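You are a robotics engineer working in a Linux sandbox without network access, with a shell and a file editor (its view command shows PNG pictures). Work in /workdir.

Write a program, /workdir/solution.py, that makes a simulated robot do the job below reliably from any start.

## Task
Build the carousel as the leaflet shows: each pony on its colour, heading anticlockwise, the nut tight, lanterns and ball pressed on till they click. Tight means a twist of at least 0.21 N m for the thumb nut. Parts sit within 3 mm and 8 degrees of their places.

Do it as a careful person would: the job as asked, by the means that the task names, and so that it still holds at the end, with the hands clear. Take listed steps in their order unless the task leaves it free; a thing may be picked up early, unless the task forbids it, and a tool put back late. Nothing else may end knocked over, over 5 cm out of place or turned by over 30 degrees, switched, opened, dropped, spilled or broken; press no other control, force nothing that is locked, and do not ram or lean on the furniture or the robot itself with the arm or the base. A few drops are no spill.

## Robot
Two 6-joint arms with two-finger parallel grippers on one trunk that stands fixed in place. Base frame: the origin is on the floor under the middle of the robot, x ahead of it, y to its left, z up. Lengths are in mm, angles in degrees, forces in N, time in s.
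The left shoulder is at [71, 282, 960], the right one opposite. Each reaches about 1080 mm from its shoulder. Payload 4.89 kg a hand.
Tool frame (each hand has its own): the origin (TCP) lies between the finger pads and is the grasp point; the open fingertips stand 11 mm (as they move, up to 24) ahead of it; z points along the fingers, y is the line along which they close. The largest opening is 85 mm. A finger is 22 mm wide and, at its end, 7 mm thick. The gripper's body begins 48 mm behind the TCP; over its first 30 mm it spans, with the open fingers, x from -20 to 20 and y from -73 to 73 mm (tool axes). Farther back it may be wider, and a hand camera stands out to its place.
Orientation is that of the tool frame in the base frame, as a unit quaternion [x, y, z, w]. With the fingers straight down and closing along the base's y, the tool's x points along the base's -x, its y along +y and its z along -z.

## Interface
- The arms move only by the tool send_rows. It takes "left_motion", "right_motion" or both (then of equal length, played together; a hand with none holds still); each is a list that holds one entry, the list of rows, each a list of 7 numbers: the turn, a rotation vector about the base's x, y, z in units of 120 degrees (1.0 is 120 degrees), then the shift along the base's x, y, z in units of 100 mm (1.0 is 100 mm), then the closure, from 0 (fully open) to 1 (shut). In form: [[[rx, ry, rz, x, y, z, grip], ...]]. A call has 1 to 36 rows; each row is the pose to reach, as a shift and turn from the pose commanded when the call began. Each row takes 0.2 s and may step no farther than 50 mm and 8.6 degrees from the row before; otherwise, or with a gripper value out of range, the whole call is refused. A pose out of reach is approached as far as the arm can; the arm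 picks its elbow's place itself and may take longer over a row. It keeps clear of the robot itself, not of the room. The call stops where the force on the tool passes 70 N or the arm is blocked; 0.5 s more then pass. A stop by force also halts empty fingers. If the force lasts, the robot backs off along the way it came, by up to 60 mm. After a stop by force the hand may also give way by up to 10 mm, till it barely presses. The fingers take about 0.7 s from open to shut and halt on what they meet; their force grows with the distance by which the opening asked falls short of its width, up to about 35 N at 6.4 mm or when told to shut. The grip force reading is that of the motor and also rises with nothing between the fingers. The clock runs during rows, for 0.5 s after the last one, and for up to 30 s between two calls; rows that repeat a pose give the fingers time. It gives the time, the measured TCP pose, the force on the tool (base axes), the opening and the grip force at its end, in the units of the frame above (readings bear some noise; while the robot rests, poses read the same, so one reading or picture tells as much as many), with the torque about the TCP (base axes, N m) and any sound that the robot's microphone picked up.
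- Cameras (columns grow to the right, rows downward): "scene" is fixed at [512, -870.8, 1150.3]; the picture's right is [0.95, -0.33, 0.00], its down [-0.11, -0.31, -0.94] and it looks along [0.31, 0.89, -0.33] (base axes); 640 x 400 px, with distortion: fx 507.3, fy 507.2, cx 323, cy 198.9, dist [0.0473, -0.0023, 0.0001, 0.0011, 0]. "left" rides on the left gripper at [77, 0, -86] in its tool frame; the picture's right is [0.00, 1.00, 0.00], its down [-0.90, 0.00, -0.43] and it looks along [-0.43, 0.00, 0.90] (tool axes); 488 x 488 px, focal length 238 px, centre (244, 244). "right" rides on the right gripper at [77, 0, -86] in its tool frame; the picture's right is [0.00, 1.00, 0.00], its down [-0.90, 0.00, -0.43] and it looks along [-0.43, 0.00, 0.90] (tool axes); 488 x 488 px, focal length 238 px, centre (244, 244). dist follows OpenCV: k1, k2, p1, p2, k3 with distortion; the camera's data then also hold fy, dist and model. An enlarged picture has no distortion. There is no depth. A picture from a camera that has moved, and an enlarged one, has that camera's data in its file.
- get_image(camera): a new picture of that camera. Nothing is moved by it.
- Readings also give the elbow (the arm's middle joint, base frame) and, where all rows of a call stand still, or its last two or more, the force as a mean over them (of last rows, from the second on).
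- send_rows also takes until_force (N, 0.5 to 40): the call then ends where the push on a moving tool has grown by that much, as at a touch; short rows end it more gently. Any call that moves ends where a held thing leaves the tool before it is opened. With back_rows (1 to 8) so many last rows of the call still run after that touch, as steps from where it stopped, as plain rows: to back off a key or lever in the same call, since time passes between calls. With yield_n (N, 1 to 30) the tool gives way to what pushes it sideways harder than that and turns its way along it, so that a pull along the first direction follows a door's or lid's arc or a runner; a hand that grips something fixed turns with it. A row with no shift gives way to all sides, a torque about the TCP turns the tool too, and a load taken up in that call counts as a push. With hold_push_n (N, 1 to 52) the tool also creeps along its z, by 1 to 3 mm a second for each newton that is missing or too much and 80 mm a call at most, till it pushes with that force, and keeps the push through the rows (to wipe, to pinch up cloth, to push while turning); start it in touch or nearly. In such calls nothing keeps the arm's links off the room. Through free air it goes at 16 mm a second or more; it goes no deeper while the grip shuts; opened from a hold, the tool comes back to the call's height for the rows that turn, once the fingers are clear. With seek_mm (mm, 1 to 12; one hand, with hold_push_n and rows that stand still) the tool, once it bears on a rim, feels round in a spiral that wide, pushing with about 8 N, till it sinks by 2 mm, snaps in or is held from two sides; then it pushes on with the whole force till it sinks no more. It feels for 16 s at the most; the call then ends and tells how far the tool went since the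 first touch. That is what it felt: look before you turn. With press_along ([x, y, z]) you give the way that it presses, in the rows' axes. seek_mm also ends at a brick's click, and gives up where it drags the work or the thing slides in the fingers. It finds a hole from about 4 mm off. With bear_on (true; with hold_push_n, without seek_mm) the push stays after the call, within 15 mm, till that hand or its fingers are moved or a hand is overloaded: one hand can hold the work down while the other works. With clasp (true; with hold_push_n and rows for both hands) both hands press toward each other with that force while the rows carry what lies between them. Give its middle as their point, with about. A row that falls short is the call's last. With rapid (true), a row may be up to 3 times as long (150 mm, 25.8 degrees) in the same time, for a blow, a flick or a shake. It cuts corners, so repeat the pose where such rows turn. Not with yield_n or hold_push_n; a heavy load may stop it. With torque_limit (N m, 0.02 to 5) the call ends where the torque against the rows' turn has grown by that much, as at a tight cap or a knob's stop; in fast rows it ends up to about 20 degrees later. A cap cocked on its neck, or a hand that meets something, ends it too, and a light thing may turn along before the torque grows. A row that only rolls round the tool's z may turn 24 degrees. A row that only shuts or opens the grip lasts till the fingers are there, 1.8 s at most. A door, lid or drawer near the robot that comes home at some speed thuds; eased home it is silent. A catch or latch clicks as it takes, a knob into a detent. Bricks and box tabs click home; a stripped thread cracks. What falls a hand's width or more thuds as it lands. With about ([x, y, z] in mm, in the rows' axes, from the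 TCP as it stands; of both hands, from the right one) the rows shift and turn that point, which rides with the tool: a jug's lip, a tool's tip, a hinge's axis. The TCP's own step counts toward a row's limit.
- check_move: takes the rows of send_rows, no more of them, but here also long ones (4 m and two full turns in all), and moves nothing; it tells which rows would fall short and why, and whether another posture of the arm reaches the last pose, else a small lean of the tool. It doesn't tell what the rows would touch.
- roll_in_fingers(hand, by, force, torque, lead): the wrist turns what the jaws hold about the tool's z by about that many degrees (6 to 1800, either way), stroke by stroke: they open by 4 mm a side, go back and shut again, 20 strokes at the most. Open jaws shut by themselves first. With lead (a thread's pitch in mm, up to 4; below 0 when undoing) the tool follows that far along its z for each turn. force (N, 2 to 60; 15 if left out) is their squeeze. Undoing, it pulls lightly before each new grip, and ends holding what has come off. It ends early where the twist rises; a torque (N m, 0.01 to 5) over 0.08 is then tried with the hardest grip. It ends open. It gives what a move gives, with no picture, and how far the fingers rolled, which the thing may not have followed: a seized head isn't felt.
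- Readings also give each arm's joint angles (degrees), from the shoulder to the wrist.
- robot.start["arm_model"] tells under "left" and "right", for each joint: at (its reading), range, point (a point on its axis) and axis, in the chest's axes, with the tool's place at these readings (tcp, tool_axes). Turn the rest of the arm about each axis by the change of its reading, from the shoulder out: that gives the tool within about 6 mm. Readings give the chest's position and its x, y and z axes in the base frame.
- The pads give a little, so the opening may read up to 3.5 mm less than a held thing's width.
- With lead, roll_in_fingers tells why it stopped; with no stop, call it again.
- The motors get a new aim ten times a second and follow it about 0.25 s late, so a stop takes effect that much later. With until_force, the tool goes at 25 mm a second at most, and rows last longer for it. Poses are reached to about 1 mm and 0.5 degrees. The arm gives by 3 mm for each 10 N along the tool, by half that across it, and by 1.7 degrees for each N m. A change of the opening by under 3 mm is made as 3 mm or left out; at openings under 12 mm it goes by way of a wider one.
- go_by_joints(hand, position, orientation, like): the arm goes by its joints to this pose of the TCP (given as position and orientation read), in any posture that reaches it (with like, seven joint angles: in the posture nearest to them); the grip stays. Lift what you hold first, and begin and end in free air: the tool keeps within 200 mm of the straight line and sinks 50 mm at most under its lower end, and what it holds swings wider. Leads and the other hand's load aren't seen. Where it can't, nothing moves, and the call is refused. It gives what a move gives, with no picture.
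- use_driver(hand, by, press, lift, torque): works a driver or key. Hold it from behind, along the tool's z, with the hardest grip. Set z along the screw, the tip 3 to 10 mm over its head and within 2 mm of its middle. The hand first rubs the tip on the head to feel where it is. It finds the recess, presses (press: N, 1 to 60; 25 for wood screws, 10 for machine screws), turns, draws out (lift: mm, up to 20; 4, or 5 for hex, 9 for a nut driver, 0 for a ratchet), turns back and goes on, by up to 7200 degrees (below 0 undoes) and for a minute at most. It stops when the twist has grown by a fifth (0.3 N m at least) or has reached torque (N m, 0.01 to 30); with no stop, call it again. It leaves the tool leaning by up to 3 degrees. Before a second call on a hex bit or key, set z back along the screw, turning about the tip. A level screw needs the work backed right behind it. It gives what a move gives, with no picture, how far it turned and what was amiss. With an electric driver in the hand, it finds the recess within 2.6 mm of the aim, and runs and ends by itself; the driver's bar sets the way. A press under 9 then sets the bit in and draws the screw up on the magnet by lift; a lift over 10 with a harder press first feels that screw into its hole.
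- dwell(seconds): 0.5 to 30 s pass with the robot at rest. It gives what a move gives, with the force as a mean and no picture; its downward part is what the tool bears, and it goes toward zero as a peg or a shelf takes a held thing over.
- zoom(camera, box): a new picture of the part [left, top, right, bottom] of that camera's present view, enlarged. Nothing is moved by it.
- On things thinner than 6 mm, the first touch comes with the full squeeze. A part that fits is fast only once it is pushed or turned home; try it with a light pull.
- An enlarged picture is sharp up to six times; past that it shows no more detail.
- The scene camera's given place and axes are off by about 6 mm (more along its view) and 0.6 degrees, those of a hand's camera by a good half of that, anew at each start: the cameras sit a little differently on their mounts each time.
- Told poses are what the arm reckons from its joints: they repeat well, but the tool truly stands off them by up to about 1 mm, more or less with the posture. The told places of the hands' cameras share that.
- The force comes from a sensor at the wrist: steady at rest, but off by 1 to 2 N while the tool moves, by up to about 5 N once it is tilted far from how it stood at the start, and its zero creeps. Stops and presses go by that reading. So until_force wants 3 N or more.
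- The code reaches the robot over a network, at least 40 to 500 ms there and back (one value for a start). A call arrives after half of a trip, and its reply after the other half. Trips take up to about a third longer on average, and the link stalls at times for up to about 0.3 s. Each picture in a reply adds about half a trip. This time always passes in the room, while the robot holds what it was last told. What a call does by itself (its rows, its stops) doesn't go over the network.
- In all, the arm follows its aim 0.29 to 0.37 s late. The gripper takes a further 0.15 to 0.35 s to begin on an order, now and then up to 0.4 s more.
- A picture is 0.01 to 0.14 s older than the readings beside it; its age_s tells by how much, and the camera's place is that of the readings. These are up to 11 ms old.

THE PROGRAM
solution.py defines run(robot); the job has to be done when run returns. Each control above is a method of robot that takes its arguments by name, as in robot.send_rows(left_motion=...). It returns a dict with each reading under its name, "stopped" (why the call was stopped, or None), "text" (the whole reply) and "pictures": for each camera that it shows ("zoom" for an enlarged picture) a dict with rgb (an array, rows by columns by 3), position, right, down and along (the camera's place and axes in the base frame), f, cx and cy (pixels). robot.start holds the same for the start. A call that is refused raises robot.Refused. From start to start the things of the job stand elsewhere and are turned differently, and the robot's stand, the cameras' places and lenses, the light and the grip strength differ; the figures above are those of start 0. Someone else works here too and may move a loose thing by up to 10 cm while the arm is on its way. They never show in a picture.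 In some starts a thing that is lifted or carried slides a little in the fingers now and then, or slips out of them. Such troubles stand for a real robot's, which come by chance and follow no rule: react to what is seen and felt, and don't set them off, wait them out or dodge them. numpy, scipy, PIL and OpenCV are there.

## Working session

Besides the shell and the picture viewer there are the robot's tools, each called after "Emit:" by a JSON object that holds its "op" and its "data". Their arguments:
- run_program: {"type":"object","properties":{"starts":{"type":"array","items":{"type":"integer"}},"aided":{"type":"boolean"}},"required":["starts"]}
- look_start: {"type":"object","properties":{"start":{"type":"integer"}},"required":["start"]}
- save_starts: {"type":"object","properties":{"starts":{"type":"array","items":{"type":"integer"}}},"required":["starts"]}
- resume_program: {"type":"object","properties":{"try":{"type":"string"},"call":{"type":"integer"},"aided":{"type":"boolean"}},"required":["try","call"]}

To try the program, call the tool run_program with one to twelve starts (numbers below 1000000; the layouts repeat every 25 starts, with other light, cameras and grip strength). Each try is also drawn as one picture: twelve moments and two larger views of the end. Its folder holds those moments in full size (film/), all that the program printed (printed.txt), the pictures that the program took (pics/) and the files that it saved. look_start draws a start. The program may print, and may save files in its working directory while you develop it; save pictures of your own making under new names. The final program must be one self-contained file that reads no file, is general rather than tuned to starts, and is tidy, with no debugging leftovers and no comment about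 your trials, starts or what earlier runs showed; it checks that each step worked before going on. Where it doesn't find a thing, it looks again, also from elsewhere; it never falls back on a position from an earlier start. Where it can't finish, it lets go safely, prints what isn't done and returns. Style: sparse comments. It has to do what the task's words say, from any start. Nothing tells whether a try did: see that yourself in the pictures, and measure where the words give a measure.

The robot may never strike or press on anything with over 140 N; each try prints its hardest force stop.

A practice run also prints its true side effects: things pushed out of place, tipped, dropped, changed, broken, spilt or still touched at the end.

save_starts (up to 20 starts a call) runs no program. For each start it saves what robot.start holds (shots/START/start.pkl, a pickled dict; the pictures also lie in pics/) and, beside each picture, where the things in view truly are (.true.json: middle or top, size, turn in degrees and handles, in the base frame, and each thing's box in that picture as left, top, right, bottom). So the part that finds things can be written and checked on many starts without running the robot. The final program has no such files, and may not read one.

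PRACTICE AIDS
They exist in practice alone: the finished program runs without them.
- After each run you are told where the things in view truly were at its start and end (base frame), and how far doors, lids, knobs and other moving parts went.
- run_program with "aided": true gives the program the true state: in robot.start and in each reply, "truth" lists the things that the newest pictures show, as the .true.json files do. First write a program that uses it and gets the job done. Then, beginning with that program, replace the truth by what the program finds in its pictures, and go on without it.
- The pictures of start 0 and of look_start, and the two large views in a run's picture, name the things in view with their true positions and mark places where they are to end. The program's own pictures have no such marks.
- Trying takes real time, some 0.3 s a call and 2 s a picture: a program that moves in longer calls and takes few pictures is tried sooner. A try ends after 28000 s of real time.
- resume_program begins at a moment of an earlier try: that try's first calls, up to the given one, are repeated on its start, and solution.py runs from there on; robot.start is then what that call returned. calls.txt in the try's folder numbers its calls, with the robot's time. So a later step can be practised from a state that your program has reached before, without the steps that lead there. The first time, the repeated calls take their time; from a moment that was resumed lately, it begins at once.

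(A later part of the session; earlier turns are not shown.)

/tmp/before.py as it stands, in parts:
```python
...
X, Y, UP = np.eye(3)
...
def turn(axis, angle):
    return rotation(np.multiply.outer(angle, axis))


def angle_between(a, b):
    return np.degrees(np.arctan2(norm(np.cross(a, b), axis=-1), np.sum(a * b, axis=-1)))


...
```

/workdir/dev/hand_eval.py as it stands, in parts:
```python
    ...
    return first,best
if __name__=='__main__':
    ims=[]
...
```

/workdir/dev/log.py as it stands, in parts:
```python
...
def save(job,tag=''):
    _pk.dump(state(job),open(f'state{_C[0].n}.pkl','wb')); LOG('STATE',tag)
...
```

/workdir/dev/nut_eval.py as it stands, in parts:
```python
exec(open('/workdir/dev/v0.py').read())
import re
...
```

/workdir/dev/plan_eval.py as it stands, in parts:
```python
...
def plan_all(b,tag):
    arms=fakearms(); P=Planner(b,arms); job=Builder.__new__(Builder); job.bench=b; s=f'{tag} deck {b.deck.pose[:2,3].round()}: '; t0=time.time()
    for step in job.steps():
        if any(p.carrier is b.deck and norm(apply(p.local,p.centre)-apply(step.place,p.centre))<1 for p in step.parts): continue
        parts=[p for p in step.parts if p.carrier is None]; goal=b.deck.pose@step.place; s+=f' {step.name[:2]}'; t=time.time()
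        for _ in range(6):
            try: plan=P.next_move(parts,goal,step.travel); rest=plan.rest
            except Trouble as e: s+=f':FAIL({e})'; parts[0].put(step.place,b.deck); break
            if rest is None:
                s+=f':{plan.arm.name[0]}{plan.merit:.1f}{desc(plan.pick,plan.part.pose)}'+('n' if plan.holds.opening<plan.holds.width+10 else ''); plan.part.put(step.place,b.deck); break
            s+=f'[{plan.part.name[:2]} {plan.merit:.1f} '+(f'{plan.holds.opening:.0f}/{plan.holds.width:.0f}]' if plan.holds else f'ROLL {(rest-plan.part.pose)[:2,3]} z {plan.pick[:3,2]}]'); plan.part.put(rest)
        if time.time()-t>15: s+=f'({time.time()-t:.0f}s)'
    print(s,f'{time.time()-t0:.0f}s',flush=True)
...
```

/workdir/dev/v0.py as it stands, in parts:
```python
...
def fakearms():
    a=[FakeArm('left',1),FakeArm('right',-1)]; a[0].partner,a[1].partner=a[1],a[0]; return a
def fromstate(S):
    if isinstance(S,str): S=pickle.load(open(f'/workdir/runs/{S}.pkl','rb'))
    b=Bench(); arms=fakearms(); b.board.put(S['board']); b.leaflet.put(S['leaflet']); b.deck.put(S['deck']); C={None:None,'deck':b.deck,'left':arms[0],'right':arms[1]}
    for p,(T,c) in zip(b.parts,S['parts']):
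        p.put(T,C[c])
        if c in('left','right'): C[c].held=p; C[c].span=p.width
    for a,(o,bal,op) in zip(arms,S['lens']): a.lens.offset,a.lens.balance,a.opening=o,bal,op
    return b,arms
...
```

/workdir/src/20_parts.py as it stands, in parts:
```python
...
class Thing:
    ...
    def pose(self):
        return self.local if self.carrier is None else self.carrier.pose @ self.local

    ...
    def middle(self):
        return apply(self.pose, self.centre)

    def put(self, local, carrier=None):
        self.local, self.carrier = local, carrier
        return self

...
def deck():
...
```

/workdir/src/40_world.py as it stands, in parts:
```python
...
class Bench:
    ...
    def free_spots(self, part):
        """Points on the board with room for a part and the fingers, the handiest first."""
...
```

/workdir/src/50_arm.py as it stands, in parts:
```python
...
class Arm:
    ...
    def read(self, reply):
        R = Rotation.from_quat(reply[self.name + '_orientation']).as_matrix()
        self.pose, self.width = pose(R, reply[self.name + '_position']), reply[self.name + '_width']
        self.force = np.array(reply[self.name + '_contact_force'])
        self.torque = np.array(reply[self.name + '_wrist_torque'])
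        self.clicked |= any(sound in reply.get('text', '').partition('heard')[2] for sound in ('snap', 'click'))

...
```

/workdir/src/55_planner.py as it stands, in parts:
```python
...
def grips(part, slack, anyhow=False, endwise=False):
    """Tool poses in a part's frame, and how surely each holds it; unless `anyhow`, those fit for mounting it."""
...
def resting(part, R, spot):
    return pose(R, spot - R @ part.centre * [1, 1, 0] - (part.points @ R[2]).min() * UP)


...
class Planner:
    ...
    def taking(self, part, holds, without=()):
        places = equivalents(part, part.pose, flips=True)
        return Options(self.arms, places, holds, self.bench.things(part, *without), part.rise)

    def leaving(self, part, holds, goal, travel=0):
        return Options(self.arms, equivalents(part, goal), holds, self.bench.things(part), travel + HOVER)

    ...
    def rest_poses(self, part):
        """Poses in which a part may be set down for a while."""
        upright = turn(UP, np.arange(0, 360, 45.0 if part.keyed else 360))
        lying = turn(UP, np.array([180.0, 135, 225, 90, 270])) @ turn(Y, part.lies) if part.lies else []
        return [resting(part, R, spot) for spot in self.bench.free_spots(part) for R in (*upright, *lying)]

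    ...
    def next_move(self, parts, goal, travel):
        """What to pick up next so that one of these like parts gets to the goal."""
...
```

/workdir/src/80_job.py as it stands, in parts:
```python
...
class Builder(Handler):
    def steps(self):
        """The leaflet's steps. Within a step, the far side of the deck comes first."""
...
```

Emit:
{"op": "run_program", "data": {"starts": [200,201,202,203,204,205,206,207,208,209,210,211]}}

```text
start 200: the program ran to its end; ended at 1730 s after 945 calls; force stops 0; side effects: none; picture: runs/031_start200/film.png
truly, at the start (base frame, mm): carousel deck middle [860.0, -10.0, 861.0], turned -90.0 degrees; pink pony middle [880.0, 280.0, 803.0], turned -90.0 degrees; blue pony middle [945.0, 375.0, 803.0], turned -90.0 degrees; yellow pony middle [880.0, 185.0, 803.0], turned -90.0 degrees; green pony middle [945.0, 185.0, 803.0], turned -90.0 degrees; orange pony middle [880.0, 375.0, 803.0], turned -90.0 degrees; purple pony middle [945.0, 280.0, 803.0], turned -90.0 degrees; teal column drum middle [980.0, -151.0, 765.0], turned 165.0 degrees; white column drum middle [666.0, 50.0, 754.0], turned 53.0 degrees; purple column drum middle [804.0, -171.0, 765.0], turned -178.0 degrees; orange column drum middle [740.0, -152.0, 765.0], turned 26.0 degrees; striped canopy middle [942.0, -350.0, 774.0], turned -4.0 degrees; canopy collar middle [746.0, -275.0, 756.0], turned -123.0 degrees; toy lantern middle [764.0, 446.0, 748.0], turned -141.0 degrees; toy lantern middle [914.0, 266.0, 759.0], turned 177.0 degrees; toy lantern middle [796.0, 144.0, 759.0], turned -169.0 degrees
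truly, at the end (base frame, mm): carousel deck middle [860.0, -10.0, 861.0], turned -90.0 degrees; pink pony middle [880.0, 280.0, 803.0], turned -90.0 degrees; blue pony middle [827.0, -67.0, 829.0], turned -30.0 degrees; yellow pony middle [893.0, -67.0, 829.0], turned 29.0 degrees; green pony middle [925.0, -11.0, 829.0], turned 90.0 degrees; orange pony middle [893.0, 47.0, 829.0], turned 150.0 degrees; purple pony middle [754.0, -206.0, 758.0], turned 36.0 degrees; teal column drum middle [859.0, -10.0, 791.0], turned 166.0 degrees; white column drum middle [860.0, -10.0, 819.0], turned 56.0 degrees; purple column drum middle [860.0, -10.0, 847.0], turned -168.0 degrees; orange column drum middle [860.0, -10.0, 875.0], turned 37.0 degrees; striped canopy middle [942.0, -350.0, 774.0], turned -4.0 degrees; canopy collar middle [719.0, 110.0, 756.0], turned -93.0 degrees; toy lantern middle [859.0, -101.0, 794.0], turned -166.0 degrees; toy lantern middle [781.0, 36.0, 794.0], turned 106.0 degrees; toy lantern middle [938.0, -56.0, 794.0], turned -130.0 degrees
lantern 6: the lantern is not where it was
orange pony: the orange pony does not go on
purple pony: stopped in row 5 (right hand): the held thing left the tool; the commanded pose is now the measured one
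purple pony: the purple pony cannot be reached
purple pony: the purple pony cannot be reached
purple pony: the purple pony cannot be reached
purple pony: the purple pony cannot be reached
purple pony: the purple pony cannot be reached
purple pony: the purple pony cannot be reached
purple pony: the purple pony cannot be reached
purple pony: the purple pony cannot be reached
purple pony: the purple pony cannot be reached
Not done: purple pony, pink pony, canopy, collar, nut, ball

start 201: the program ran to its end; ended at 1460 s after 593 calls; force stops 0; side effects: none; picture: runs/031_start201/film.png
truly, at the start (base frame, mm): carousel deck middle [810.0, 40.0, 861.0], turned -90.0 degrees; pink pony middle [830.0, 330.0, 803.0], turned -90.0 degrees; blue pony middle [895.0, 425.0, 803.0], turned -90.0 degrees; yellow pony middle [830.0, 235.0, 803.0], turned -90.0 degrees; green pony middle [895.0, 235.0, 803.0], turned -90.0 degrees; orange pony middle [830.0, 425.0, 803.0], turned -90.0 degrees; purple pony middle [895.0, 330.0, 803.0], turned -90.0 degrees; teal column drum middle [954.0, -6.0, 760.0], turned -180.0 degrees; white column drum middle [601.0, -95.0, 754.0], turned 18.0 degrees; purple column drum middle [660.0, 25.0, 765.0], turned -73.0 degrees; orange column drum middle [660.0, -72.0, 765.0], turned 93.0 degrees; striped canopy middle [853.0, -261.0, 774.0], turned 88.0 degrees; canopy collar middle [666.0, -329.0, 756.0], turned -83.0 degrees; toy lantern middle [927.0, 359.0, 759.0], turned 43.0 degrees; toy lantern middle [770.0, 394.0, 759.0], turned -59.0 degrees; toy lantern middle [750.0, 209.0, 759.0], turned -74.0 degrees
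truly, at the end (base frame, mm): carousel deck middle [809.0, 39.0, 861.0], turned -90.0 degrees; pink pony middle [743.0, 38.0, 829.0], turned -90.0 degrees; blue pony middle [776.0, -18.0, 829.0], turned -30.0 degrees; yellow pony middle [842.0, -19.0, 829.0], turned 30.0 degrees; green pony middle [875.0, 39.0, 829.0], turned 91.0 degrees; orange pony middle [842.0, 96.0, 829.0], turned 149.0 degrees; purple pony middle [777.0, 96.0, 829.0], turned -150.0 degrees; teal column drum middle [810.0, 39.0, 791.0], turned -157.0 degrees; white column drum middle [810.0, 38.0, 819.0], turned 38.0 degrees; purple column drum middle [810.0, 39.0, 847.0], turned -68.0 degrees; orange column drum middle [809.0, 38.0, 875.0], turned 104.0 degrees; striped canopy middle [809.0, 39.0, 912.0], turned 120.0 degrees; canopy collar middle [809.0, 39.0, 940.0], turned -41.0 degrees; toy lantern middle [731.0, -7.0, 794.0], turned -44.0 degrees; toy lantern middle [731.0, 84.0, 794.0], turned 73.0 degrees; toy lantern middle [809.0, -52.0, 794.0], turned -126.0 degrees
The carousel is built.

start 202: the program ran to its end; ended at 1446 s after 637 calls; force stops 0; side effects: none; picture: runs/031_start202/film.png
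truly, at the start (base frame, mm): carousel deck middle [814.0, 40.0, 861.0], turned -89.0 degrees; pink pony middle [829.0, 330.0, 803.0], turned -89.0 degrees; blue pony middle [892.0, 427.0, 803.0], turned -89.0 degrees; yellow pony middle [830.0, 236.0, 803.0], turned -89.0 degrees; green pony middle [895.0, 237.0, 803.0], turned -89.0 degrees; orange pony middle [827.0, 425.0, 803.0], turned -89.0 degrees; purple pony middle [894.0, 332.0, 803.0], turned -89.0 degrees; teal column drum middle [831.0, -122.0, 765.0], turned -89.0 degrees; white column drum middle [668.0, -88.0, 765.0], turned -61.0 degrees; purple column drum middle [883.0, -118.0, 765.0], turned 83.0 degrees; orange column drum middle [661.0, 95.0, 765.0], turned -118.0 degrees; striped canopy middle [864.0, -345.0, 774.0], turned -26.0 degrees; canopy collar middle [683.0, -207.0, 756.0], turned -89.0 degrees; toy lantern middle [767.0, 485.0, 748.0], turned -21.0 degrees; toy lantern middle [679.0, 271.0, 759.0], turned 27.0 degrees; toy lantern middle [778.0, 212.0, 759.0], turned 14.0 degrees
truly, at the end (base frame, mm): carousel deck middle [814.0, 40.0, 861.0], turned -90.0 degrees; pink pony middle [748.0, 40.0, 829.0], turned -90.0 degrees; blue pony middle [782.0, -17.0, 829.0], turned -30.0 degrees; yellow pony middle [847.0, -16.0, 829.0], turned 31.0 degrees; green pony middle [880.0, 41.0, 829.0], turned 91.0 degrees; orange pony middle [846.0, 97.0, 829.0], turned 150.0 degrees; purple pony middle [780.0, 97.0, 829.0], turned -149.0 degrees; teal column drum middle [815.0, 40.0, 791.0], turned -80.0 degrees; white column drum middle [814.0, 40.0, 819.0], turned -47.0 degrees; purple column drum middle [814.0, 41.0, 847.0], turned 89.0 degrees; orange column drum middle [814.0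, 41.0, 875.0], turned -119.0 degrees; striped canopy middle [813.0, 40.0, 912.0], turned 15.0 degrees; canopy collar middle [813.0, 40.0, 940.0], turned -91.0 degrees; toy lantern middle [735.0, 85.0, 794.0], turned -148.0 degrees; toy lantern middle [893.0, 86.0, 794.0], turned 154.0 degrees; toy lantern middle [736.0, -6.0, 794.0], turned -63.0 degrees
ball: the ball is not where it was
The carousel is built.

start 203: the program ran to its end; ended at 1585 s after 663 calls; force stops 0; side effects: none; picture: runs/031_start203/film.png
truly, at the start (base frame, mm): carousel deck middle [810.0, -60.0, 861.0], turned -90.0 degrees; pink pony middle [830.0, 230.0, 803.0], turned -90.0 degrees; blue pony middle [895.0, 325.0, 803.0], turned -90.0 degrees; yellow pony middle [830.0, 135.0, 803.0], turned -90.0 degrees; green pony middle [895.0, 135.0, 803.0], turned -90.0 degrees; orange pony middle [830.0, 325.0, 803.0], turned -90.0 degrees; purple pony middle [895.0, 230.0, 803.0], turned -90.0 degrees; teal column drum middle [786.0, -219.0, 765.0], turned -93.0 degrees; white column drum middle [720.0, -227.0, 765.0], turned -8.0 degrees; purple column drum middle [673.0, -54.0, 765.0], turned 1.0 degrees; orange column drum middle [607.0, -163.0, 754.0], turned 80.0 degrees; striped canopy middle [867.0, -455.0, 774.0], turned 82.0 degrees; canopy collar middle [701.0, -310.0, 756.0], turned 105.0 degrees; toy lantern middle [750.0, 406.0, 748.0], turned -65.0 degrees; toy lantern middle [932.0, 164.0, 759.0], turned -173.0 degrees; toy lantern middle [797.0, 135.0, 759.0], turned 66.0 degrees
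truly, at the end (base frame, mm): carousel deck middle [809.0, -57.0, 861.0], turned -89.0 degrees; pink pony middle [743.0, -58.0, 829.0], turned -89.0 degrees; blue pony middle [777.0, -115.0, 829.0], turned -28.0 degrees; yellow pony middle [843.0, -113.0, 829.0], turned 31.0 degrees; green pony middle [875.0, -56.0, 829.0], turned 91.0 degrees; orange pony middle [841.0, 1.0, 829.0], turned 151.0 degrees; purple pony middle [775.0, 0.0, 829.0], turned -150.0 degrees; teal column drum middle [809.0, -57.0, 791.0], turned -77.0 degrees; white column drum middle [808.0, -57.0, 819.0], turned -5.0 degrees; purple column drum middle [808.0, -57.0, 847.0], turned -4.0 degrees; orange column drum middle [809.0, -56.0, 875.0], turned 80.0 degrees; striped canopy middle [809.0, -57.0, 912.0], turned 106.0 degrees; canopy collar middle [809.0, -57.0, 940.0], turned 124.0 degrees; toy lantern middle [889.0, -101.0, 794.0], turned -78.0 degrees; toy lantern middle [729.0, -13.0, 794.0], turned 61.0 degrees; toy lantern middle [731.0, -104.0, 794.0], turned -105.0 degrees
The carousel is built.

start 204: the program ran to its end; ended at 1631 s after 626 calls; force stops 0; side effects: none; picture: runs/031_start204/film.png
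truly, at the start (base frame, mm): carousel deck middle [860.0, -10.0, 861.0], turned -90.0 degrees; pink pony middle [880.0, 280.0, 803.0], turned -90.0 degrees; blue pony middle [945.0, 375.0, 803.0], turned -90.0 degrees; yellow pony middle [880.0, 185.0, 803.0], turned -90.0 degrees; green pony middle [945.0, 185.0, 803.0], turned -90.0 degrees; orange pony middle [880.0, 375.0, 803.0], turned -90.0 degrees; purple pony middle [945.0, 280.0, 803.0], turned -90.0 degrees; teal column drum middle [656.0, 39.0, 757.0], turned 92.0 degrees; white column drum middle [662.0, -70.0, 754.0], turned -117.0 degrees; purple column drum middle [894.0, -159.0, 765.0], turned -49.0 degrees; orange column drum middle [706.0, -135.0, 765.0], turned 61.0 degrees; striped canopy middle [849.0, -400.0, 774.0], turned 87.0 degrees; canopy collar middle [684.0, -260.0, 752.0], turned 90.0 degrees; toy lantern middle [757.0, 221.0, 759.0], turned 22.0 degrees; toy lantern middle [823.0, 342.0, 759.0], turned 55.0 degrees; toy lantern middle [818.0, 148.0, 759.0], turned -5.0 degrees
truly, at the end (base frame, mm): carousel deck middle [860.0, -10.0, 861.0], turned -90.0 degrees; pink pony middle [794.0, -10.0, 829.0], turned -90.0 degrees; blue pony middle [826.0, -67.0, 829.0], turned -30.0 degrees; yellow pony middle [893.0, -67.0, 829.0], turned 30.0 degrees; green pony middle [926.0, -10.0, 829.0], turned 89.0 degrees; orange pony middle [893.0, 47.0, 829.0], turned 150.0 degrees; purple pony middle [826.0, 47.0, 829.0], turned -150.0 degrees; teal column drum middle [859.0, -11.0, 791.0], turned -106.0 degrees; white column drum middle [859.0, -10.0, 819.0], turned -117.0 degrees; purple column drum middle [859.0, -10.0, 847.0], turned -47.0 degrees; orange column drum middle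 [860.0, -10.0, 875.0], turned 60.0 degrees; striped canopy middle [859.0, -11.0, 912.0], turned 105.0 degrees; canopy collar middle [860.0, -10.0, 940.0], turned -19.0 degrees; toy lantern middle [938.0, -56.0, 794.0], turned -134.0 degrees; toy lantern middle [781.0, -56.0, 794.0], turned -73.0 degrees; toy lantern middle [781.0, 35.0, 794.0], turned 148.0 degrees
lantern 1: the lantern is not in the fingers
The carousel is built.

start 205: the program ran to its end; ended at 1718 s after 737 calls; force stops 0; side effects: none; picture: runs/031_start205/film.png
truly, at the start (base frame, mm): carousel deck middle [810.0, -60.0, 861.0], turned -90.0 degrees; pink pony middle [830.0, 230.0, 803.0], turned -90.0 degrees; blue pony middle [895.0, 325.0, 803.0], turned -90.0 degrees; yellow pony middle [830.0, 135.0, 803.0], turned -90.0 degrees; green pony middle [895.0, 135.0, 803.0], turned -90.0 degrees; orange pony middle [830.0, 325.0, 803.0], turned -90.0 degrees; purple pony middle [895.0, 230.0, 803.0], turned -90.0 degrees; teal column drum middle [609.0, 26.0, 754.0], turned 54.0 degrees; white column drum middle [652.0, -116.0, 765.0], turned 178.0 degrees; purple column drum middle [655.0, -172.0, 765.0], turned 67.0 degrees; orange column drum middle [679.0, 83.0, 765.0], turned -38.0 degrees; striped canopy middle [874.0, -431.0, 774.0], turned 49.0 degrees; canopy collar middle [703.0, -375.0, 756.0], turned 174.0 degrees; toy lantern middle [901.0, 381.0, 753.0], turned 55.0 degrees; toy lantern middle [760.0, 390.0, 748.0], turned 68.0 degrees; toy lantern middle [757.0, 106.0, 759.0], turned -44.0 degrees
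truly, at the end (base frame, mm): carousel deck middle [811.0, -66.0, 861.0], turned -91.0 degrees; pink pony middle [745.0, -64.0, 829.0], turned -91.0 degrees; blue pony middle [777.0, -122.0, 829.0], turned -31.0 degrees; yellow pony middle [842.0, -123.0, 829.0], turned 29.0 degrees; green pony middle [876.0, -67.0, 829.0], turned 89.0 degrees; orange pony middle [844.0, -9.0, 829.0], turned 149.0 degrees; purple pony middle [779.0, -8.0, 829.0], turned -151.0 degrees; teal column drum middle [811.0, -65.0, 791.0], turned 36.0 degrees; white column drum middle [811.0, -66.0, 819.0], turned -166.0 degrees; purple column drum middle [810.0, -66.0, 847.0], turned 65.0 degrees; orange column drum middle [811.0, -65.0, 875.0], turned -57.0 degrees; striped canopy middle [810.0, -65.0, 912.0], turned 120.0 degrees; canopy collar middle [811.0, -66.0, 940.0], turned -140.0 degrees; toy lantern middle [812.0, 25.0, 794.0], turned -162.0 degrees; toy lantern middle [731.0, -110.0, 794.0], turned -179.0 degrees; toy lantern middle [889.0, -112.0, 794.0], turned -137.0 degrees
green pony: the green pony is not in the fingers
green pony: stopped in row 3 (left hand): the held thing left the tool; the commanded pose is now the measured one
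nut: stopped in row 7 (right hand): the held thing left the tool; the commanded pose is now the measured one
The carousel is built.

start 206: the program ran to its end; ended at 1708 s after 728 calls; force stops 0; side effects: none; picture: runs/031_start206/film.png
truly, at the start (base frame, mm): carousel deck middle [810.0, -60.0, 861.0], turned -90.0 degrees; pink pony middle [830.0, 230.0, 803.0], turned -90.0 degrees; blue pony middle [895.0, 325.0, 803.0], turned -90.0 degrees; yellow pony middle [830.0, 135.0, 803.0], turned -90.0 degrees; green pony middle [895.0, 135.0, 803.0], turned -90.0 degrees; orange pony middle [830.0, 325.0, 803.0], turned -90.0 degrees; purple pony middle [895.0, 230.0, 803.0], turned -90.0 degrees; teal column drum middle [628.0, -188.0, 761.0], turned 61.0 degrees; white column drum middle [624.0, -90.0, 760.0], turned 52.0 degrees; purple column drum middle [952.0, -203.0, 761.0], turned -74.0 degrees; orange column drum middle [626.0, 30.0, 760.0], turned 166.0 degrees; striped canopy middle [883.0, -454.0, 774.0], turned -110.0 degrees; canopy collar middle [701.0, -301.0, 756.0], turned 127.0 degrees; toy lantern middle [679.0, 396.0, 748.0], turned 85.0 degrees; toy lantern middle [786.0, 285.0, 759.0], turned 173.0 degrees; toy lantern middle [776.0, 139.0, 759.0], turned -66.0 degrees
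truly, at the end (base frame, mm): carousel deck middle [810.0, -60.0, 861.0], turned -91.0 degrees; pink pony middle [744.0, -60.0, 829.0], turned -90.0 degrees; blue pony middle [776.0, -117.0, 829.0], turned -31.0 degrees; yellow pony middle [843.0, -117.0, 829.0], turned 30.0 degrees; green pony middle [876.0, -61.0, 829.0], turned 89.0 degrees; orange pony middle [844.0, -3.0, 829.0], turned 149.0 degrees; purple pony middle [777.0, -3.0, 829.0], turned -150.0 degrees; teal column drum middle [810.0, -60.0, 791.0], turned 48.0 degrees; white column drum middle [810.0, -60.0, 819.0], turned 28.0 degrees; purple column drum middle [810.0, -60.0, 847.0], turned -58.0 degrees; orange column drum middle [810.0, -60.0, 875.0], turned 179.0 degrees; striped canopy middle [810.0, -60.0, 912.0], turned -91.0 degrees; canopy collar middle [810.0, -60.0, 940.0], turned 171.0 degrees; toy lantern middle [811.0, 31.0, 794.0], turned 164.0 degrees; toy lantern middle [888.0, -106.0, 794.0], turned 25.0 degrees; toy lantern middle [731.0, -105.0, 794.0], turned -51.0 degrees
lantern 2: the lantern is not in the fingers
lantern 4: the lantern is not where it was
The carousel is built.

start 207: the program ran to its end; ended at 1561 s after 573 calls; force stops 0; side effects: none; picture: runs/031_start207/film.png
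truly, at the start (base frame, mm): carousel deck middle [818.0, 137.0, 861.0], turned -90.0 degrees; pink pony middle [836.0, 427.0, 803.0], turned -90.0 degrees; blue pony middle [901.0, 522.0, 803.0], turned -90.0 degrees; yellow pony middle [837.0, 332.0, 803.0], turned -90.0 degrees; green pony middle [902.0, 332.0, 803.0], turned -90.0 degrees; orange pony middle [836.0, 522.0, 803.0], turned -90.0 degrees; purple pony middle [901.0, 427.0, 803.0], turned -90.0 degrees; teal column drum middle [612.0, 10.0, 757.0], turned -89.0 degrees; white column drum middle [652.0, 237.0, 765.0], turned 24.0 degrees; purple column drum middle [904.0, -25.0, 765.0], turned -90.0 degrees; orange column drum middle [714.0, -27.0, 765.0], turned 109.0 degrees; striped canopy middle [843.0, -249.0, 774.0], turned 168.0 degrees; canopy collar middle [684.0, -109.0, 756.0], turned -90.0 degrees; toy lantern middle [608.0, 360.0, 748.0], turned 23.0 degrees; toy lantern middle [941.0, 384.0, 759.0], turned 133.0 degrees; toy lantern middle [779.0, 297.0, 759.0], turned -38.0 degrees
truly, at the end (base frame, mm): carousel deck middle [817.0, 137.0, 861.0], turned -90.0 degrees; pink pony middle [751.0, 137.0, 829.0], turned -89.0 degrees; blue pony middle [784.0, 79.0, 829.0], turned -30.0 degrees; yellow pony middle [851.0, 80.0, 829.0], turned 30.0 degrees; green pony middle [883.0, 137.0, 829.0], turned 90.0 degrees; orange pony middle [851.0, 194.0, 829.0], turned 150.0 degrees; purple pony middle [784.0, 194.0, 829.0], turned -150.0 degrees; teal column drum middle [817.0, 137.0, 791.0], turned 14.0 degrees; white column drum middle [818.0, 137.0, 819.0], turned 10.0 degrees; purple column drum middle [817.0, 137.0, 847.0], turned -78.0 degrees; orange column drum middle [817.0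, 136.0, 875.0], turned 111.0 degrees; striped canopy middle [817.0, 137.0, 912.0], turned -165.0 degrees; canopy collar middle [818.0, 137.0, 940.0], turned -78.0 degrees; toy lantern middle [896.0, 182.0, 794.0], turned -130.0 degrees; toy lantern middle [738.0, 182.0, 794.0], turned 161.0 degrees; toy lantern middle [896.0, 91.0, 794.0], turned -109.0 degrees
The carousel is built.

start 208: the program ran to its end; ended at 1538 s after 635 calls; force stops 0; side effects: none; picture: runs/031_start208/film.png
truly, at the start (base frame, mm): carousel deck middle [810.0, 40.0, 861.0], turned -90.0 degrees; pink pony middle [830.0, 330.0, 803.0], turned -90.0 degrees; blue pony middle [895.0, 425.0, 803.0], turned -90.0 degrees; yellow pony middle [830.0, 235.0, 803.0], turned -90.0 degrees; green pony middle [895.0, 235.0, 803.0], turned -90.0 degrees; orange pony middle [830.0, 425.0, 803.0], turned -90.0 degrees; purple pony middle [895.0, 330.0, 803.0], turned -90.0 degrees; teal column drum middle [606.0, 14.0, 754.0], turned -96.0 degrees; white column drum middle [629.0, -44.0, 761.0], turned 92.0 degrees; purple column drum middle [624.0, -117.0, 760.0], turned 0.0 degrees; orange column drum middle [752.0, -122.0, 765.0], turned -90.0 degrees; striped canopy middle [872.0, -321.0, 774.0], turned -92.0 degrees; canopy collar middle [660.0, -219.0, 756.0], turned 103.0 degrees; toy lantern middle [700.0, 432.0, 759.0], turned 19.0 degrees; toy lantern middle [642.0, 256.0, 759.0], turned 117.0 degrees; toy lantern middle [758.0, 200.0, 759.0], turned -94.0 degrees
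truly, at the end (base frame, mm): carousel deck middle [810.0, 40.0, 861.0], turned -90.0 degrees; pink pony middle [744.0, 41.0, 829.0], turned -90.0 degrees; blue pony middle [776.0, -17.0, 829.0], turned -30.0 degrees; yellow pony middle [842.0, -17.0, 829.0], turned 30.0 degrees; green pony middle [876.0, 40.0, 829.0], turned 90.0 degrees; orange pony middle [843.0, 97.0, 829.0], turned 149.0 degrees; purple pony middle [777.0, 97.0, 829.0], turned -151.0 degrees; teal column drum middle [810.0, 40.0, 791.0], turned -99.0 degrees; white column drum middle [810.0, 40.0, 819.0], turned 81.0 degrees; purple column drum middle [810.0, 40.0, 847.0], turned -4.0 degrees; orange column drum middle [810.0, 40.0, 875.0], turned -71.0 degrees; striped canopy middle [810.0, 40.0, 912.0], turned -60.0 degrees; canopy collar middle [810.0, 40.0, 940.0], turned 106.0 degrees; toy lantern middle [731.0, 86.0, 794.0], turned 76.0 degrees; toy lantern middle [889.0, 85.0, 794.0], turned 175.0 degrees; toy lantern middle [809.0, -51.0, 794.0], turned -154.0 degrees
lantern 5: the lantern is not in the fingers
The carousel is built.

start 209: the program ran to its end; ended at 1666 s after 583 calls; force stops 0; side effects: none; picture: runs/031_start209/film.png
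truly, at the start (base frame, mm): carousel deck middle [766.0, -25.0, 861.0], turned -44.0 degrees; pink pony middle [571.0, 190.0, 803.0], turned -44.0 degrees; blue pony middle [548.0, 303.0, 803.0], turned -44.0 degrees; yellow pony middle [640.0, 124.0, 803.0], turned -44.0 degrees; green pony middle [685.0, 171.0, 803.0], turned -44.0 degrees; orange pony middle [503.0, 256.0, 803.0], turned -44.0 degrees; purple pony middle [616.0, 237.0, 803.0], turned -44.0 degrees; teal column drum middle [809.0, -223.0, 765.0], turned 47.0 degrees; white column drum middle [667.0, -151.0, 765.0], turned -176.0 degrees; purple column drum middle [943.0, -76.0, 765.0], turned -44.0 degrees; orange column drum middle [742.0, -259.0, 760.0], turned -30.0 degrees; striped canopy middle [1048.0, -287.0, 774.0], turned -134.0 degrees; canopy collar middle [862.0, -363.0, 752.0], turned -43.0 degrees; toy lantern middle [491.0, 62.0, 759.0], turned 40.0 degrees; toy lantern middle [427.0, 216.0, 759.0], turned 45.0 degrees; toy lantern middle [581.0, 70.0, 768.0], turned -44.0 degrees
truly, at the end (base frame, mm): carousel deck middle [766.0, -25.0, 861.0], turned -44.0 degrees; pink pony middle [720.0, -73.0, 829.0], turned -44.0 degrees; blue pony middle [784.0, -89.0, 829.0], turned 16.0 degrees; yellow pony middle [830.0, -41.0, 829.0], turned 76.0 degrees; green pony middle [812.0, 22.0, 829.0], turned 136.0 degrees; orange pony middle [748.0, 38.0, 829.0], turned -164.0 degrees; purple pony middle [702.0, -10.0, 829.0], turned -104.0 degrees; teal column drum middle [767.0, -25.0, 791.0], turned 55.0 degrees; white column drum middle [767.0, -26.0, 819.0], turned -164.0 degrees; purple column drum middle [767.0, -25.0, 847.0], turned -65.0 degrees; orange column drum middle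 [767.0, -25.0, 875.0], turned 33.0 degrees; striped canopy middle [766.0, -26.0, 912.0], turned -128.0 degrees; canopy collar middle [766.0, -26.0, 940.0], turned -55.0 degrees; toy lantern middle [744.0, -114.0, 794.0], turned 178.0 degrees; toy lantern middle [701.0, 38.0, 794.0], turned -131.0 degrees; toy lantern middle [854.0, 0.0, 794.0], turned -44.0 degrees
nut: stopped in row 5 (right hand): the held thing left the tool; the commanded pose is now the measured one
The carousel is built.

start 210: the program ran to its end; ended at 1804 s after 706 calls; force stops 0; side effects: none; picture: runs/031_start210/film.png
truly, at the start (base frame, mm): carousel deck middle [810.0, 40.0, 861.0], turned -90.0 degrees; pink pony middle [830.0, 330.0, 803.0], turned -90.0 degrees; blue pony middle [895.0, 425.0, 803.0], turned -90.0 degrees; yellow pony middle [830.0, 235.0, 803.0], turned -90.0 degrees; green pony middle [895.0, 235.0, 803.0], turned -90.0 degrees; orange pony middle [830.0, 425.0, 803.0], turned -90.0 degrees; purple pony middle [895.0, 330.0, 803.0], turned -90.0 degrees; teal column drum middle [643.0, -17.0, 765.0], turned 30.0 degrees; white column drum middle [600.0, -78.0, 754.0], turned -61.0 degrees; purple column drum middle [898.0, -103.0, 765.0], turned -23.0 degrees; orange column drum middle [809.0, -108.0, 765.0], turned 21.0 degrees; striped canopy middle [861.0, -326.0, 774.0], turned -131.0 degrees; canopy collar middle [623.0, -293.0, 745.0], turned 30.0 degrees; toy lantern middle [814.0, 486.0, 748.0], turned -33.0 degrees; toy lantern middle [961.0, 368.0, 748.0], turned -3.0 degrees; toy lantern middle [788.0, 240.0, 759.0], turned 146.0 degrees
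truly, at the end (base frame, mm): carousel deck middle [808.0, 44.0, 861.0], turned -87.0 degrees; pink pony middle [742.0, 41.0, 829.0], turned -87.0 degrees; blue pony middle [778.0, -15.0, 829.0], turned -27.0 degrees; yellow pony middle [844.0, -11.0, 829.0], turned 33.0 degrees; green pony middle [874.0, 48.0, 829.0], turned 93.0 degrees; orange pony middle [838.0, 103.0, 829.0], turned 153.0 degrees; purple pony middle [772.0, 100.0, 829.0], turned -147.0 degrees; teal column drum middle [808.0, 45.0, 791.0], turned 47.0 degrees; white column drum middle [808.0, 45.0, 819.0], turned -57.0 degrees; purple column drum middle [808.0, 44.0, 847.0], turned -7.0 degrees; orange column drum middle [808.0, 44.0, 875.0], turned 28.0 degrees; striped canopy middle [809.0, 44.0, 912.0], turned -102.0 degrees; canopy collar middle [809.0, 44.0, 940.0], turned 21.0 degrees; toy lantern middle [727.0, 85.0, 794.0], turned -160.0 degrees; toy lantern middle [803.0, 135.0, 794.0], turned -38.0 degrees; toy lantern middle [813.0, -47.0, 794.0], turned -122.0 degrees
nut: stopped in row 8 (left hand): the held thing left the tool; the commanded pose is now the measured one
The carousel is built.

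start 211: the program ran to its end; ended at 1639 s after 648 calls; force stops 0; side effects: none; picture: runs/031_start211/film.png
truly, at the start (base frame, mm): carousel deck middle [810.0, -10.0, 861.0], turned -90.0 degrees; pink pony middle [830.0, 280.0, 803.0], turned -90.0 degrees; blue pony middle [895.0, 375.0, 803.0], turned -90.0 degrees; yellow pony middle [830.0, 185.0, 803.0], turned -90.0 degrees; green pony middle [895.0, 185.0, 803.0], turned -90.0 degrees; orange pony middle [830.0, 375.0, 803.0], turned -90.0 degrees; purple pony middle [895.0, 280.0, 803.0], turned -90.0 degrees; teal column drum middle [952.0, -112.0, 760.0], turned 177.0 degrees; white column drum middle [624.0, 54.0, 760.0], turned -40.0 degrees; purple column drum middle [813.0, -159.0, 765.0], turned -133.0 degrees; orange column drum middle [952.0, -181.0, 760.0], turned 85.0 degrees; striped canopy middle [879.0, -406.0, 774.0], turned 44.0 degrees; canopy collar middle [663.0, -266.0, 756.0], turned -112.0 degrees; toy lantern middle [704.0, 308.0, 759.0], turned 34.0 degrees; toy lantern middle [708.0, 384.0, 759.0], turned 65.0 degrees; toy lantern middle [825.0, 132.0, 759.0], turned -57.0 degrees
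truly, at the end (base frame, mm): carousel deck middle [810.0, -10.0, 861.0], turned -90.0 degrees; pink pony middle [744.0, -10.0, 829.0], turned -90.0 degrees; blue pony middle [776.0, -67.0, 829.0], turned -30.0 degrees; yellow pony middle [843.0, -67.0, 829.0], turned 30.0 degrees; green pony middle [875.0, -10.0, 829.0], turned 89.0 degrees; orange pony middle [843.0, 47.0, 829.0], turned 150.0 degrees; purple pony middle [777.0, 47.0, 829.0], turned -150.0 degrees; teal column drum middle [810.0, -9.0, 791.0], turned 167.0 degrees; white column drum middle [809.0, -10.0, 819.0], turned -53.0 degrees; purple column drum middle [810.0, -9.0, 847.0], turned -130.0 degrees; orange column drum middle [810.0, -10.0, 875.0], turned 96.0 degrees; striped canopy middle [809.0, -10.0, 912.0], turned 50.0 degrees; canopy collar middle [810.0, -10.0, 940.0], turned -102.0 degrees; toy lantern middle [888.0, 35.0, 794.0], turned 120.0 degrees; toy lantern middle [888.0, -56.0, 794.0], turned -140.0 degrees; toy lantern middle [731.0, -55.0, 794.0], turned -51.0 degrees
lantern 4: the lantern is not where it was
The carousel is built.
```

```bash
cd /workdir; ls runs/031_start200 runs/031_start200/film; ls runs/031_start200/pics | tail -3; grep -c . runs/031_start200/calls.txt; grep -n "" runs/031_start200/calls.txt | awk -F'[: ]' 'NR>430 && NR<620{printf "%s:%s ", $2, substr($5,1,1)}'
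```

```text
runs/031_start200:
calls.txt
film
film.png
pics
printed.txt
solution.py

runs/031_start200/film:
00_0s.png
01_36s.png
02_118s.png
03_173s.png
04_283s.png
05_400s.png
06_616s.png
07_851s.png
08_1059s.png
09_1251s.png
10_1544s.png
11_1730s.png
998_zoom.png
999_zoom.json
999_zoom.png
945
431:s 432:s 433:s 434:z 435:z 436:s 437:s 438:s 439:s 440:z 441:s 442:s 443:z 444:s 445:s 446:s 447:s 448:s 449:z 450:s 451:s 452:z 453:z 454:s 455:s 456:s 457:s 458:z 459:z 460:s 461:s 462:s 463:z 464:z 465:s 466:s 467:s 468:z 469:z 470:s 471:s 472:s 473:z 474:z 475:s 476:s 477:s 478:z 479:z 480:s 481:s 482:s 483:z 484:z 485:s 486:s 487:s 488:z 489:z 490:z 491:z 492:s 493:s 494:s 495:z 496:s 497:s 498:s 499:s 500:s 501:s 502:s 503:z 504:z 505:z 506:z 507:s 508:z 509:z 510:z 511:z 512:s 513:z 514:z 515:z 516:z 517:s 518:s 519:s 520:z 521:z 522:z 523:z 524:s 525:z 526:z 527:z 528:z 529:s 530:z 531:z 532:z 533:z 534:s 535:s 536:s 537:z 538:s 539:s 540:s 541:s 542:s 543:z 544:s 545:s 546:z 547:z 548:s 549:s 550:s 551:s 552:s 553:z 554:s 555:s 556:z 557:s 558:s 559:s 560:s 561:s 562:z 563:s 564:s 565:z 566:z 567:s 568:s 569:s 570:s 571:s 572:z 573:s 574:s 575:s 576:s 577:z 578:s 579:s 580:s 581:s 582:s 583:z 584:s 585:s 586:s 587:s 588:s 589:z 590:z 591:z 592:z 593:s 594:s 595:z 596:z 597:z 598:z 599:s 600:z 601:z 602:z 603:z 604:s 605:z 606:z 607:z 608:z 609:s 610:s 611:s 612:z 613:z 614:z 615:z 616:s 617:z 618:z 619:z 
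```

View /workdir/runs/031_start200/film.png

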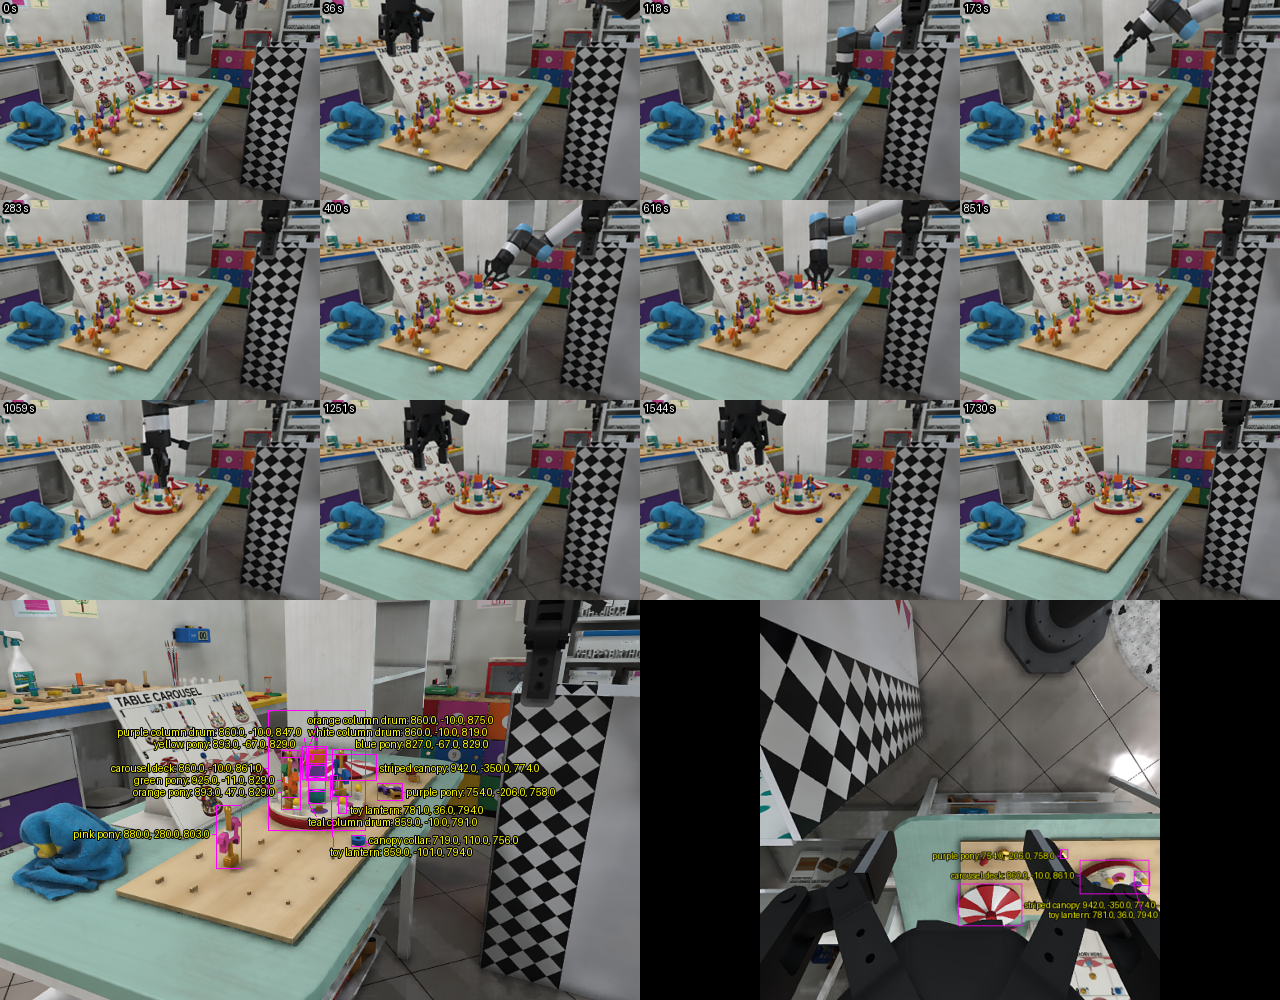

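```bash
cd /workdir && grep STATE runs/030_start150/log.txt | tr '\n' ' '; cat > dev/fallen.py <<'P'
exec(open('/workdir/dev/v0.py').read())
def scene(S,name):
    b=fromstate(S)[0]; arms=fakearms(); P=Planner(b,arms); job=Builder.__new__(Builder); job.bench=b
    step=[s for s in job.steps() if s.name==name][0]; return b,P,step
def solve(b,P,step,n=5):
    s=''; saved=[(p,p.local,p.carrier) for p in b.parts]
    for _ in range(n):
        try: plan=P.next_move(step.parts,b.deck.pose@step.place,step.travel)
        except Trouble: s+='FAIL'; break
        if plan.rest is None: s+=f'{plan.arm.name[0]}{plan.merit:.1f}'; break
        s+=f'[{plan.part.name[:2]} {plan.arm.name[0]}{plan.merit:.1f}'+('' if abs(plan.rest[2,2])>.9 else ' lie')+']'; plan.part.put(plan.rest)
    else: s+='LOOP'
    for p,l,c in saved: p.put(l,c)
    return s
if __name__=='__main__':
    b,P,step=scene(sys.argv[1],sys.argv[2]); part=step.parts[0]; z=b.board.pose[2,3]
    for xy in eval(sys.argv[3]):
        for spin in eval(sys.argv[4]):
            out=[]; t=time.time()
            for yaw in range(0,360,45):
                R=turn(UP,float(yaw))@turn(Y,90.)@turn(UP,float(spin))
                part.put(resting(part,R,np.array([*xy,z])))
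                out.append(f'{yaw}:'+solve(b,P,step))
            print(xy,spin,' '.join(out),f'{time.time()-t:.0f}s',flush=True)
P
S=$(grep "STATE yellow pony" runs/030_start150/log.txt | sed 's/\[\([0-9]*\) .*/\1/'); OMP_NUM_THREADS=1 timeout 560 python3 dev/fallen.py 030_start150/state$S "purple pony" "[(754,-206)]" "[90,-90]"
```

```text
[67 131] STATE survey [92 195] STATE teal drum [114 250] STATE white drum [138 306] STATE purple drum [159 352] STATE orange drum [178 390] STATE lantern 1 [212 469] STATE lantern 2 [231 509] STATE lantern 3 [267 606] STATE lantern 4 [301 685] STATE lantern 5 [334 758] STATE lantern 6 [372 837] STATE green pony [391 875] STATE orange pony [409 908] STATE yellow pony [431 944] STATE purple pony [449 978] STATE blue pony [466 1009] STATE pink pony [495 1065] STATE canopy [515 1106] STATE collar [568 1362] STATE nut [598 1420] STATE ball (754, -206) 90 0:[pu r2.7]l3.4 45:[pu r2.7]l3.4 90:[pu r2.7]l3.4 135:[pu r2.6]l3.4 180:[co r2.4]FAIL 225:[pu r2.6]l3.4 270:[co r2.4]FAIL 315:[pu r2.7]l3.4 37s
(754, -206) -90 0:[pu r2.7]l3.4 45:[pu r2.7]l3.4 90:[pu r2.7]l3.4 135:[pu r2.6]l3.4 180:[co r2.4]FAIL 225:[pu r2.6]l3.4 270:[co r2.4]FAIL 315:[pu r2.7]l3.4 35s
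```

```bash
cd /workdir && ls runs/031_start200/pics | wc -l; python3 - <<'P'
from PIL import Image
a=Image.open('/workdir/runs/031_start200/film/11_1730s.png'); print(a.size)
W=a.size[0]/640
a.crop((int(330*W),int(150*W),int(450*W),int(225*W))).resize((720,450),Image.LANCZOS).save('/tmp/a.png')
P
```

```text
914
(640, 400)
```

```bash
cd /workdir && grep -h -A7 "PICK .* pony .*STAGE" runs/028_*/log.txt runs/030_*/log.txt | grep "PICK\|look_in_hand" | cut -c1-140 | head -30; cat > /tmp/t.py <<'P'
__name__='x'
exec(open('/workdir/dev/fallen.py').read())
b,P,step=scene('030_start150/state409','purple pony'); part=step.parts[0]; z=b.board.pose[2,3]
print([(p.name,p.middle.round()) for p in (b.collar,b.nut,b.ball)], np.round(b.free_spots(part)))
holds=grips(part,14,anyhow=True)
lean=np.array([angle_between(T[:3,2],-UP)*np.sign(T[2,0]+1e-9) for T in holds.poses]).round()
rest=P.rest_poses(part)
lv=np.max([P.leaving(part,holds,r).merit.max(2) for r in rest[:8]],0)
print('leave',[sorted(set(lean[np.isfinite(lv[k])].astype(int).tolist())) for k in (0,1)])
for yaw in 0,180,270:
    part.put(resting(part,turn(UP,float(yaw))@turn(Y,90.)@turn(UP,90.),np.array([754,-206,z])))
    for wo in [],[b.collar,b.nut,b.ball]:
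        tk=P.taking(part,holds,wo).merit.max(2)
        print(yaw,len(wo),[sorted(set(lean[np.isfinite(tk[k])].astype(int).tolist())) for k in (0,1)])
P
OMP_NUM_THREADS=1 python3 /tmp/t.py
```

```text
[388 862] PICK purple pony left merit 3.42 open 26/12 STAGE ok True lean 1 tcp [  0.5  -0.4 107.5]
[391 872]  fit look_in_hand purple pony 0.72 [ 0.2  0.8 -0. ] [0.1 0.2 0. ]
[331 875] PICK green pony left merit 3.34 open 26/12 STAGE ok True lean -15 tcp [ -1.4  -2.1 106.6]
[334 883]  fit look_in_hand green pony 0.79 [-1.   1.   0.2] [ 0.1  0.1 -0.1]
[363 794] PICK blue pony left merit 3.42 open 26/12 STAGE ok True lean 0 tcp [  0.7  -0.8 107.9]
[451 966] PICK green pony left merit 3.30 open 26/12 STAGE ok True lean -15 tcp [ -2.3  -2.2 106.2]
[454 973]  fit look_in_hand green pony 0.18 [-1.6  0.  -0.1] [-0.2  1.1  0.4]
[454 973]  fit look_in_hand green pony 0.46 [-3.8 -1.3 -6.9] [-1.9  4.   2.9]
[454 973]  fit look_in_hand green pony 0.64 [-0.6  0.4 -3.3] [-1.   2.   2.2]
[606 1229] PICK blue pony left merit 2.57 open 26/12 STAGE ok True lean -90 tcp [-0.1 21.5 98.3]
[609 1236]  fit look_in_hand blue pony 0.60 [-2.   2.7  0.2] [2.6 2.4 0.4]
[327 817] PICK green pony left merit 3.34 open 26/12 STAGE ok True lean -15 tcp [  0.6  -2.7 106.8]
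[330 824]  fit look_in_hand green pony 0.78 [-0.1  1.2  0.5] [0.1 0.1 0. ]
[475 1123] PICK blue pony left merit 2.55 open 26/12 STAGE ok True lean 60 tcp [  1.4  16.7 107.1]
[478 1131]  fit look_in_hand blue pony 0.60 [-2.7  1.1 -0.3] [ 0.2  1.6 -0.7]
[284 617] PICK green pony left merit 3.42 open 26/12 STAGE ok True lean 1 tcp [  0.2   0.2 107.6]
[287 625]  fit look_in_hand green pony 0.63 [-0.9 -0.1 -0.5] [-0.1  0.1  0.1]
[310 757] PICK blue pony left merit 3.42 open 26/12 STAGE ok True lean 1 tcp [  0.6  -0.2 108.7]
[313 768]  fit look_in_hand blue pony 0.69 [-1.8 -1.9 -2. ] [-0.8  1.4  0.5]
[324 815] PICK orange pony left merit 3.42 open 26/12 STAGE ok True lean 0 tcp [  0.4   0.5 106.4]
[327 822]  fit look_in_hand orange pony 0.80 [0.2 1.3 0.8] [ 0.3 -0.2  0.1]
[380 954] PICK green pony left merit 3.30 open 26/12 STAGE ok True lean -15 tcp [ -2.1  -0.6 106.1]
[383 963]  fit look_in_hand green pony 0.67 [-0.   1.2  0.4] [ 0.1 -0.2  0.3]
[336 808] PICK green pony left merit 3.34 open 26/12 STAGE ok True lean -15 tcp [  0.1  -2.  106.5]
[339 815]  fit look_in_hand green pony 0.71 [0.8 1.3 0.3] [ 0.2 -0.2  0.2]
[303 802] PICK purple pony left merit 3.34 open 26/12 STAGE ok True lean -15 tcp [ -2.2  -1.2 107.9]
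[306 812]  fit look_in_hand purple pony 0.72 [-0.7  0.5 -0.3] [-0.   0.  -0.1]
[355 936] PICK green pony left merit 2.97 open 26/12 STAGE ok True lean -15 tcp [ -2.3  -1.2 107.4]
[358 945]  fit look_in_hand green pony 0.66 [-0.5  0.2 -0.2] [-0.  -0.2  0. ]
[290 713] PICK purple pony left merit 3.42 open 26/12 STAGE ok True lean 1 tcp [  0.9  -0.3 108.2]
[('collar', array([ 745., -277.,  755.])), ('nut', array([ 724., -326.,  758.])), ('ball', array([ 743., -382.,  762.]))] [[ 720. -151.  751.]
 [ 721.  109.  751.]
 [ 820. -212.  751.]]
leave [[-90, -75, -60, -45, -30, -15, 0, 15, 30, 45, 60, 75], [-90, -75, -60, -45, -30, -15, 0, 15, 30, 45, 60, 75, 90]]
0 0 [[], [-90]]
0 3 [[], [-90]]
180 0 [[], [90]]
180 3 [[], [90]]
270 0 [[], [-90, 90]]
270 3 [[], [-90, 90]]
```

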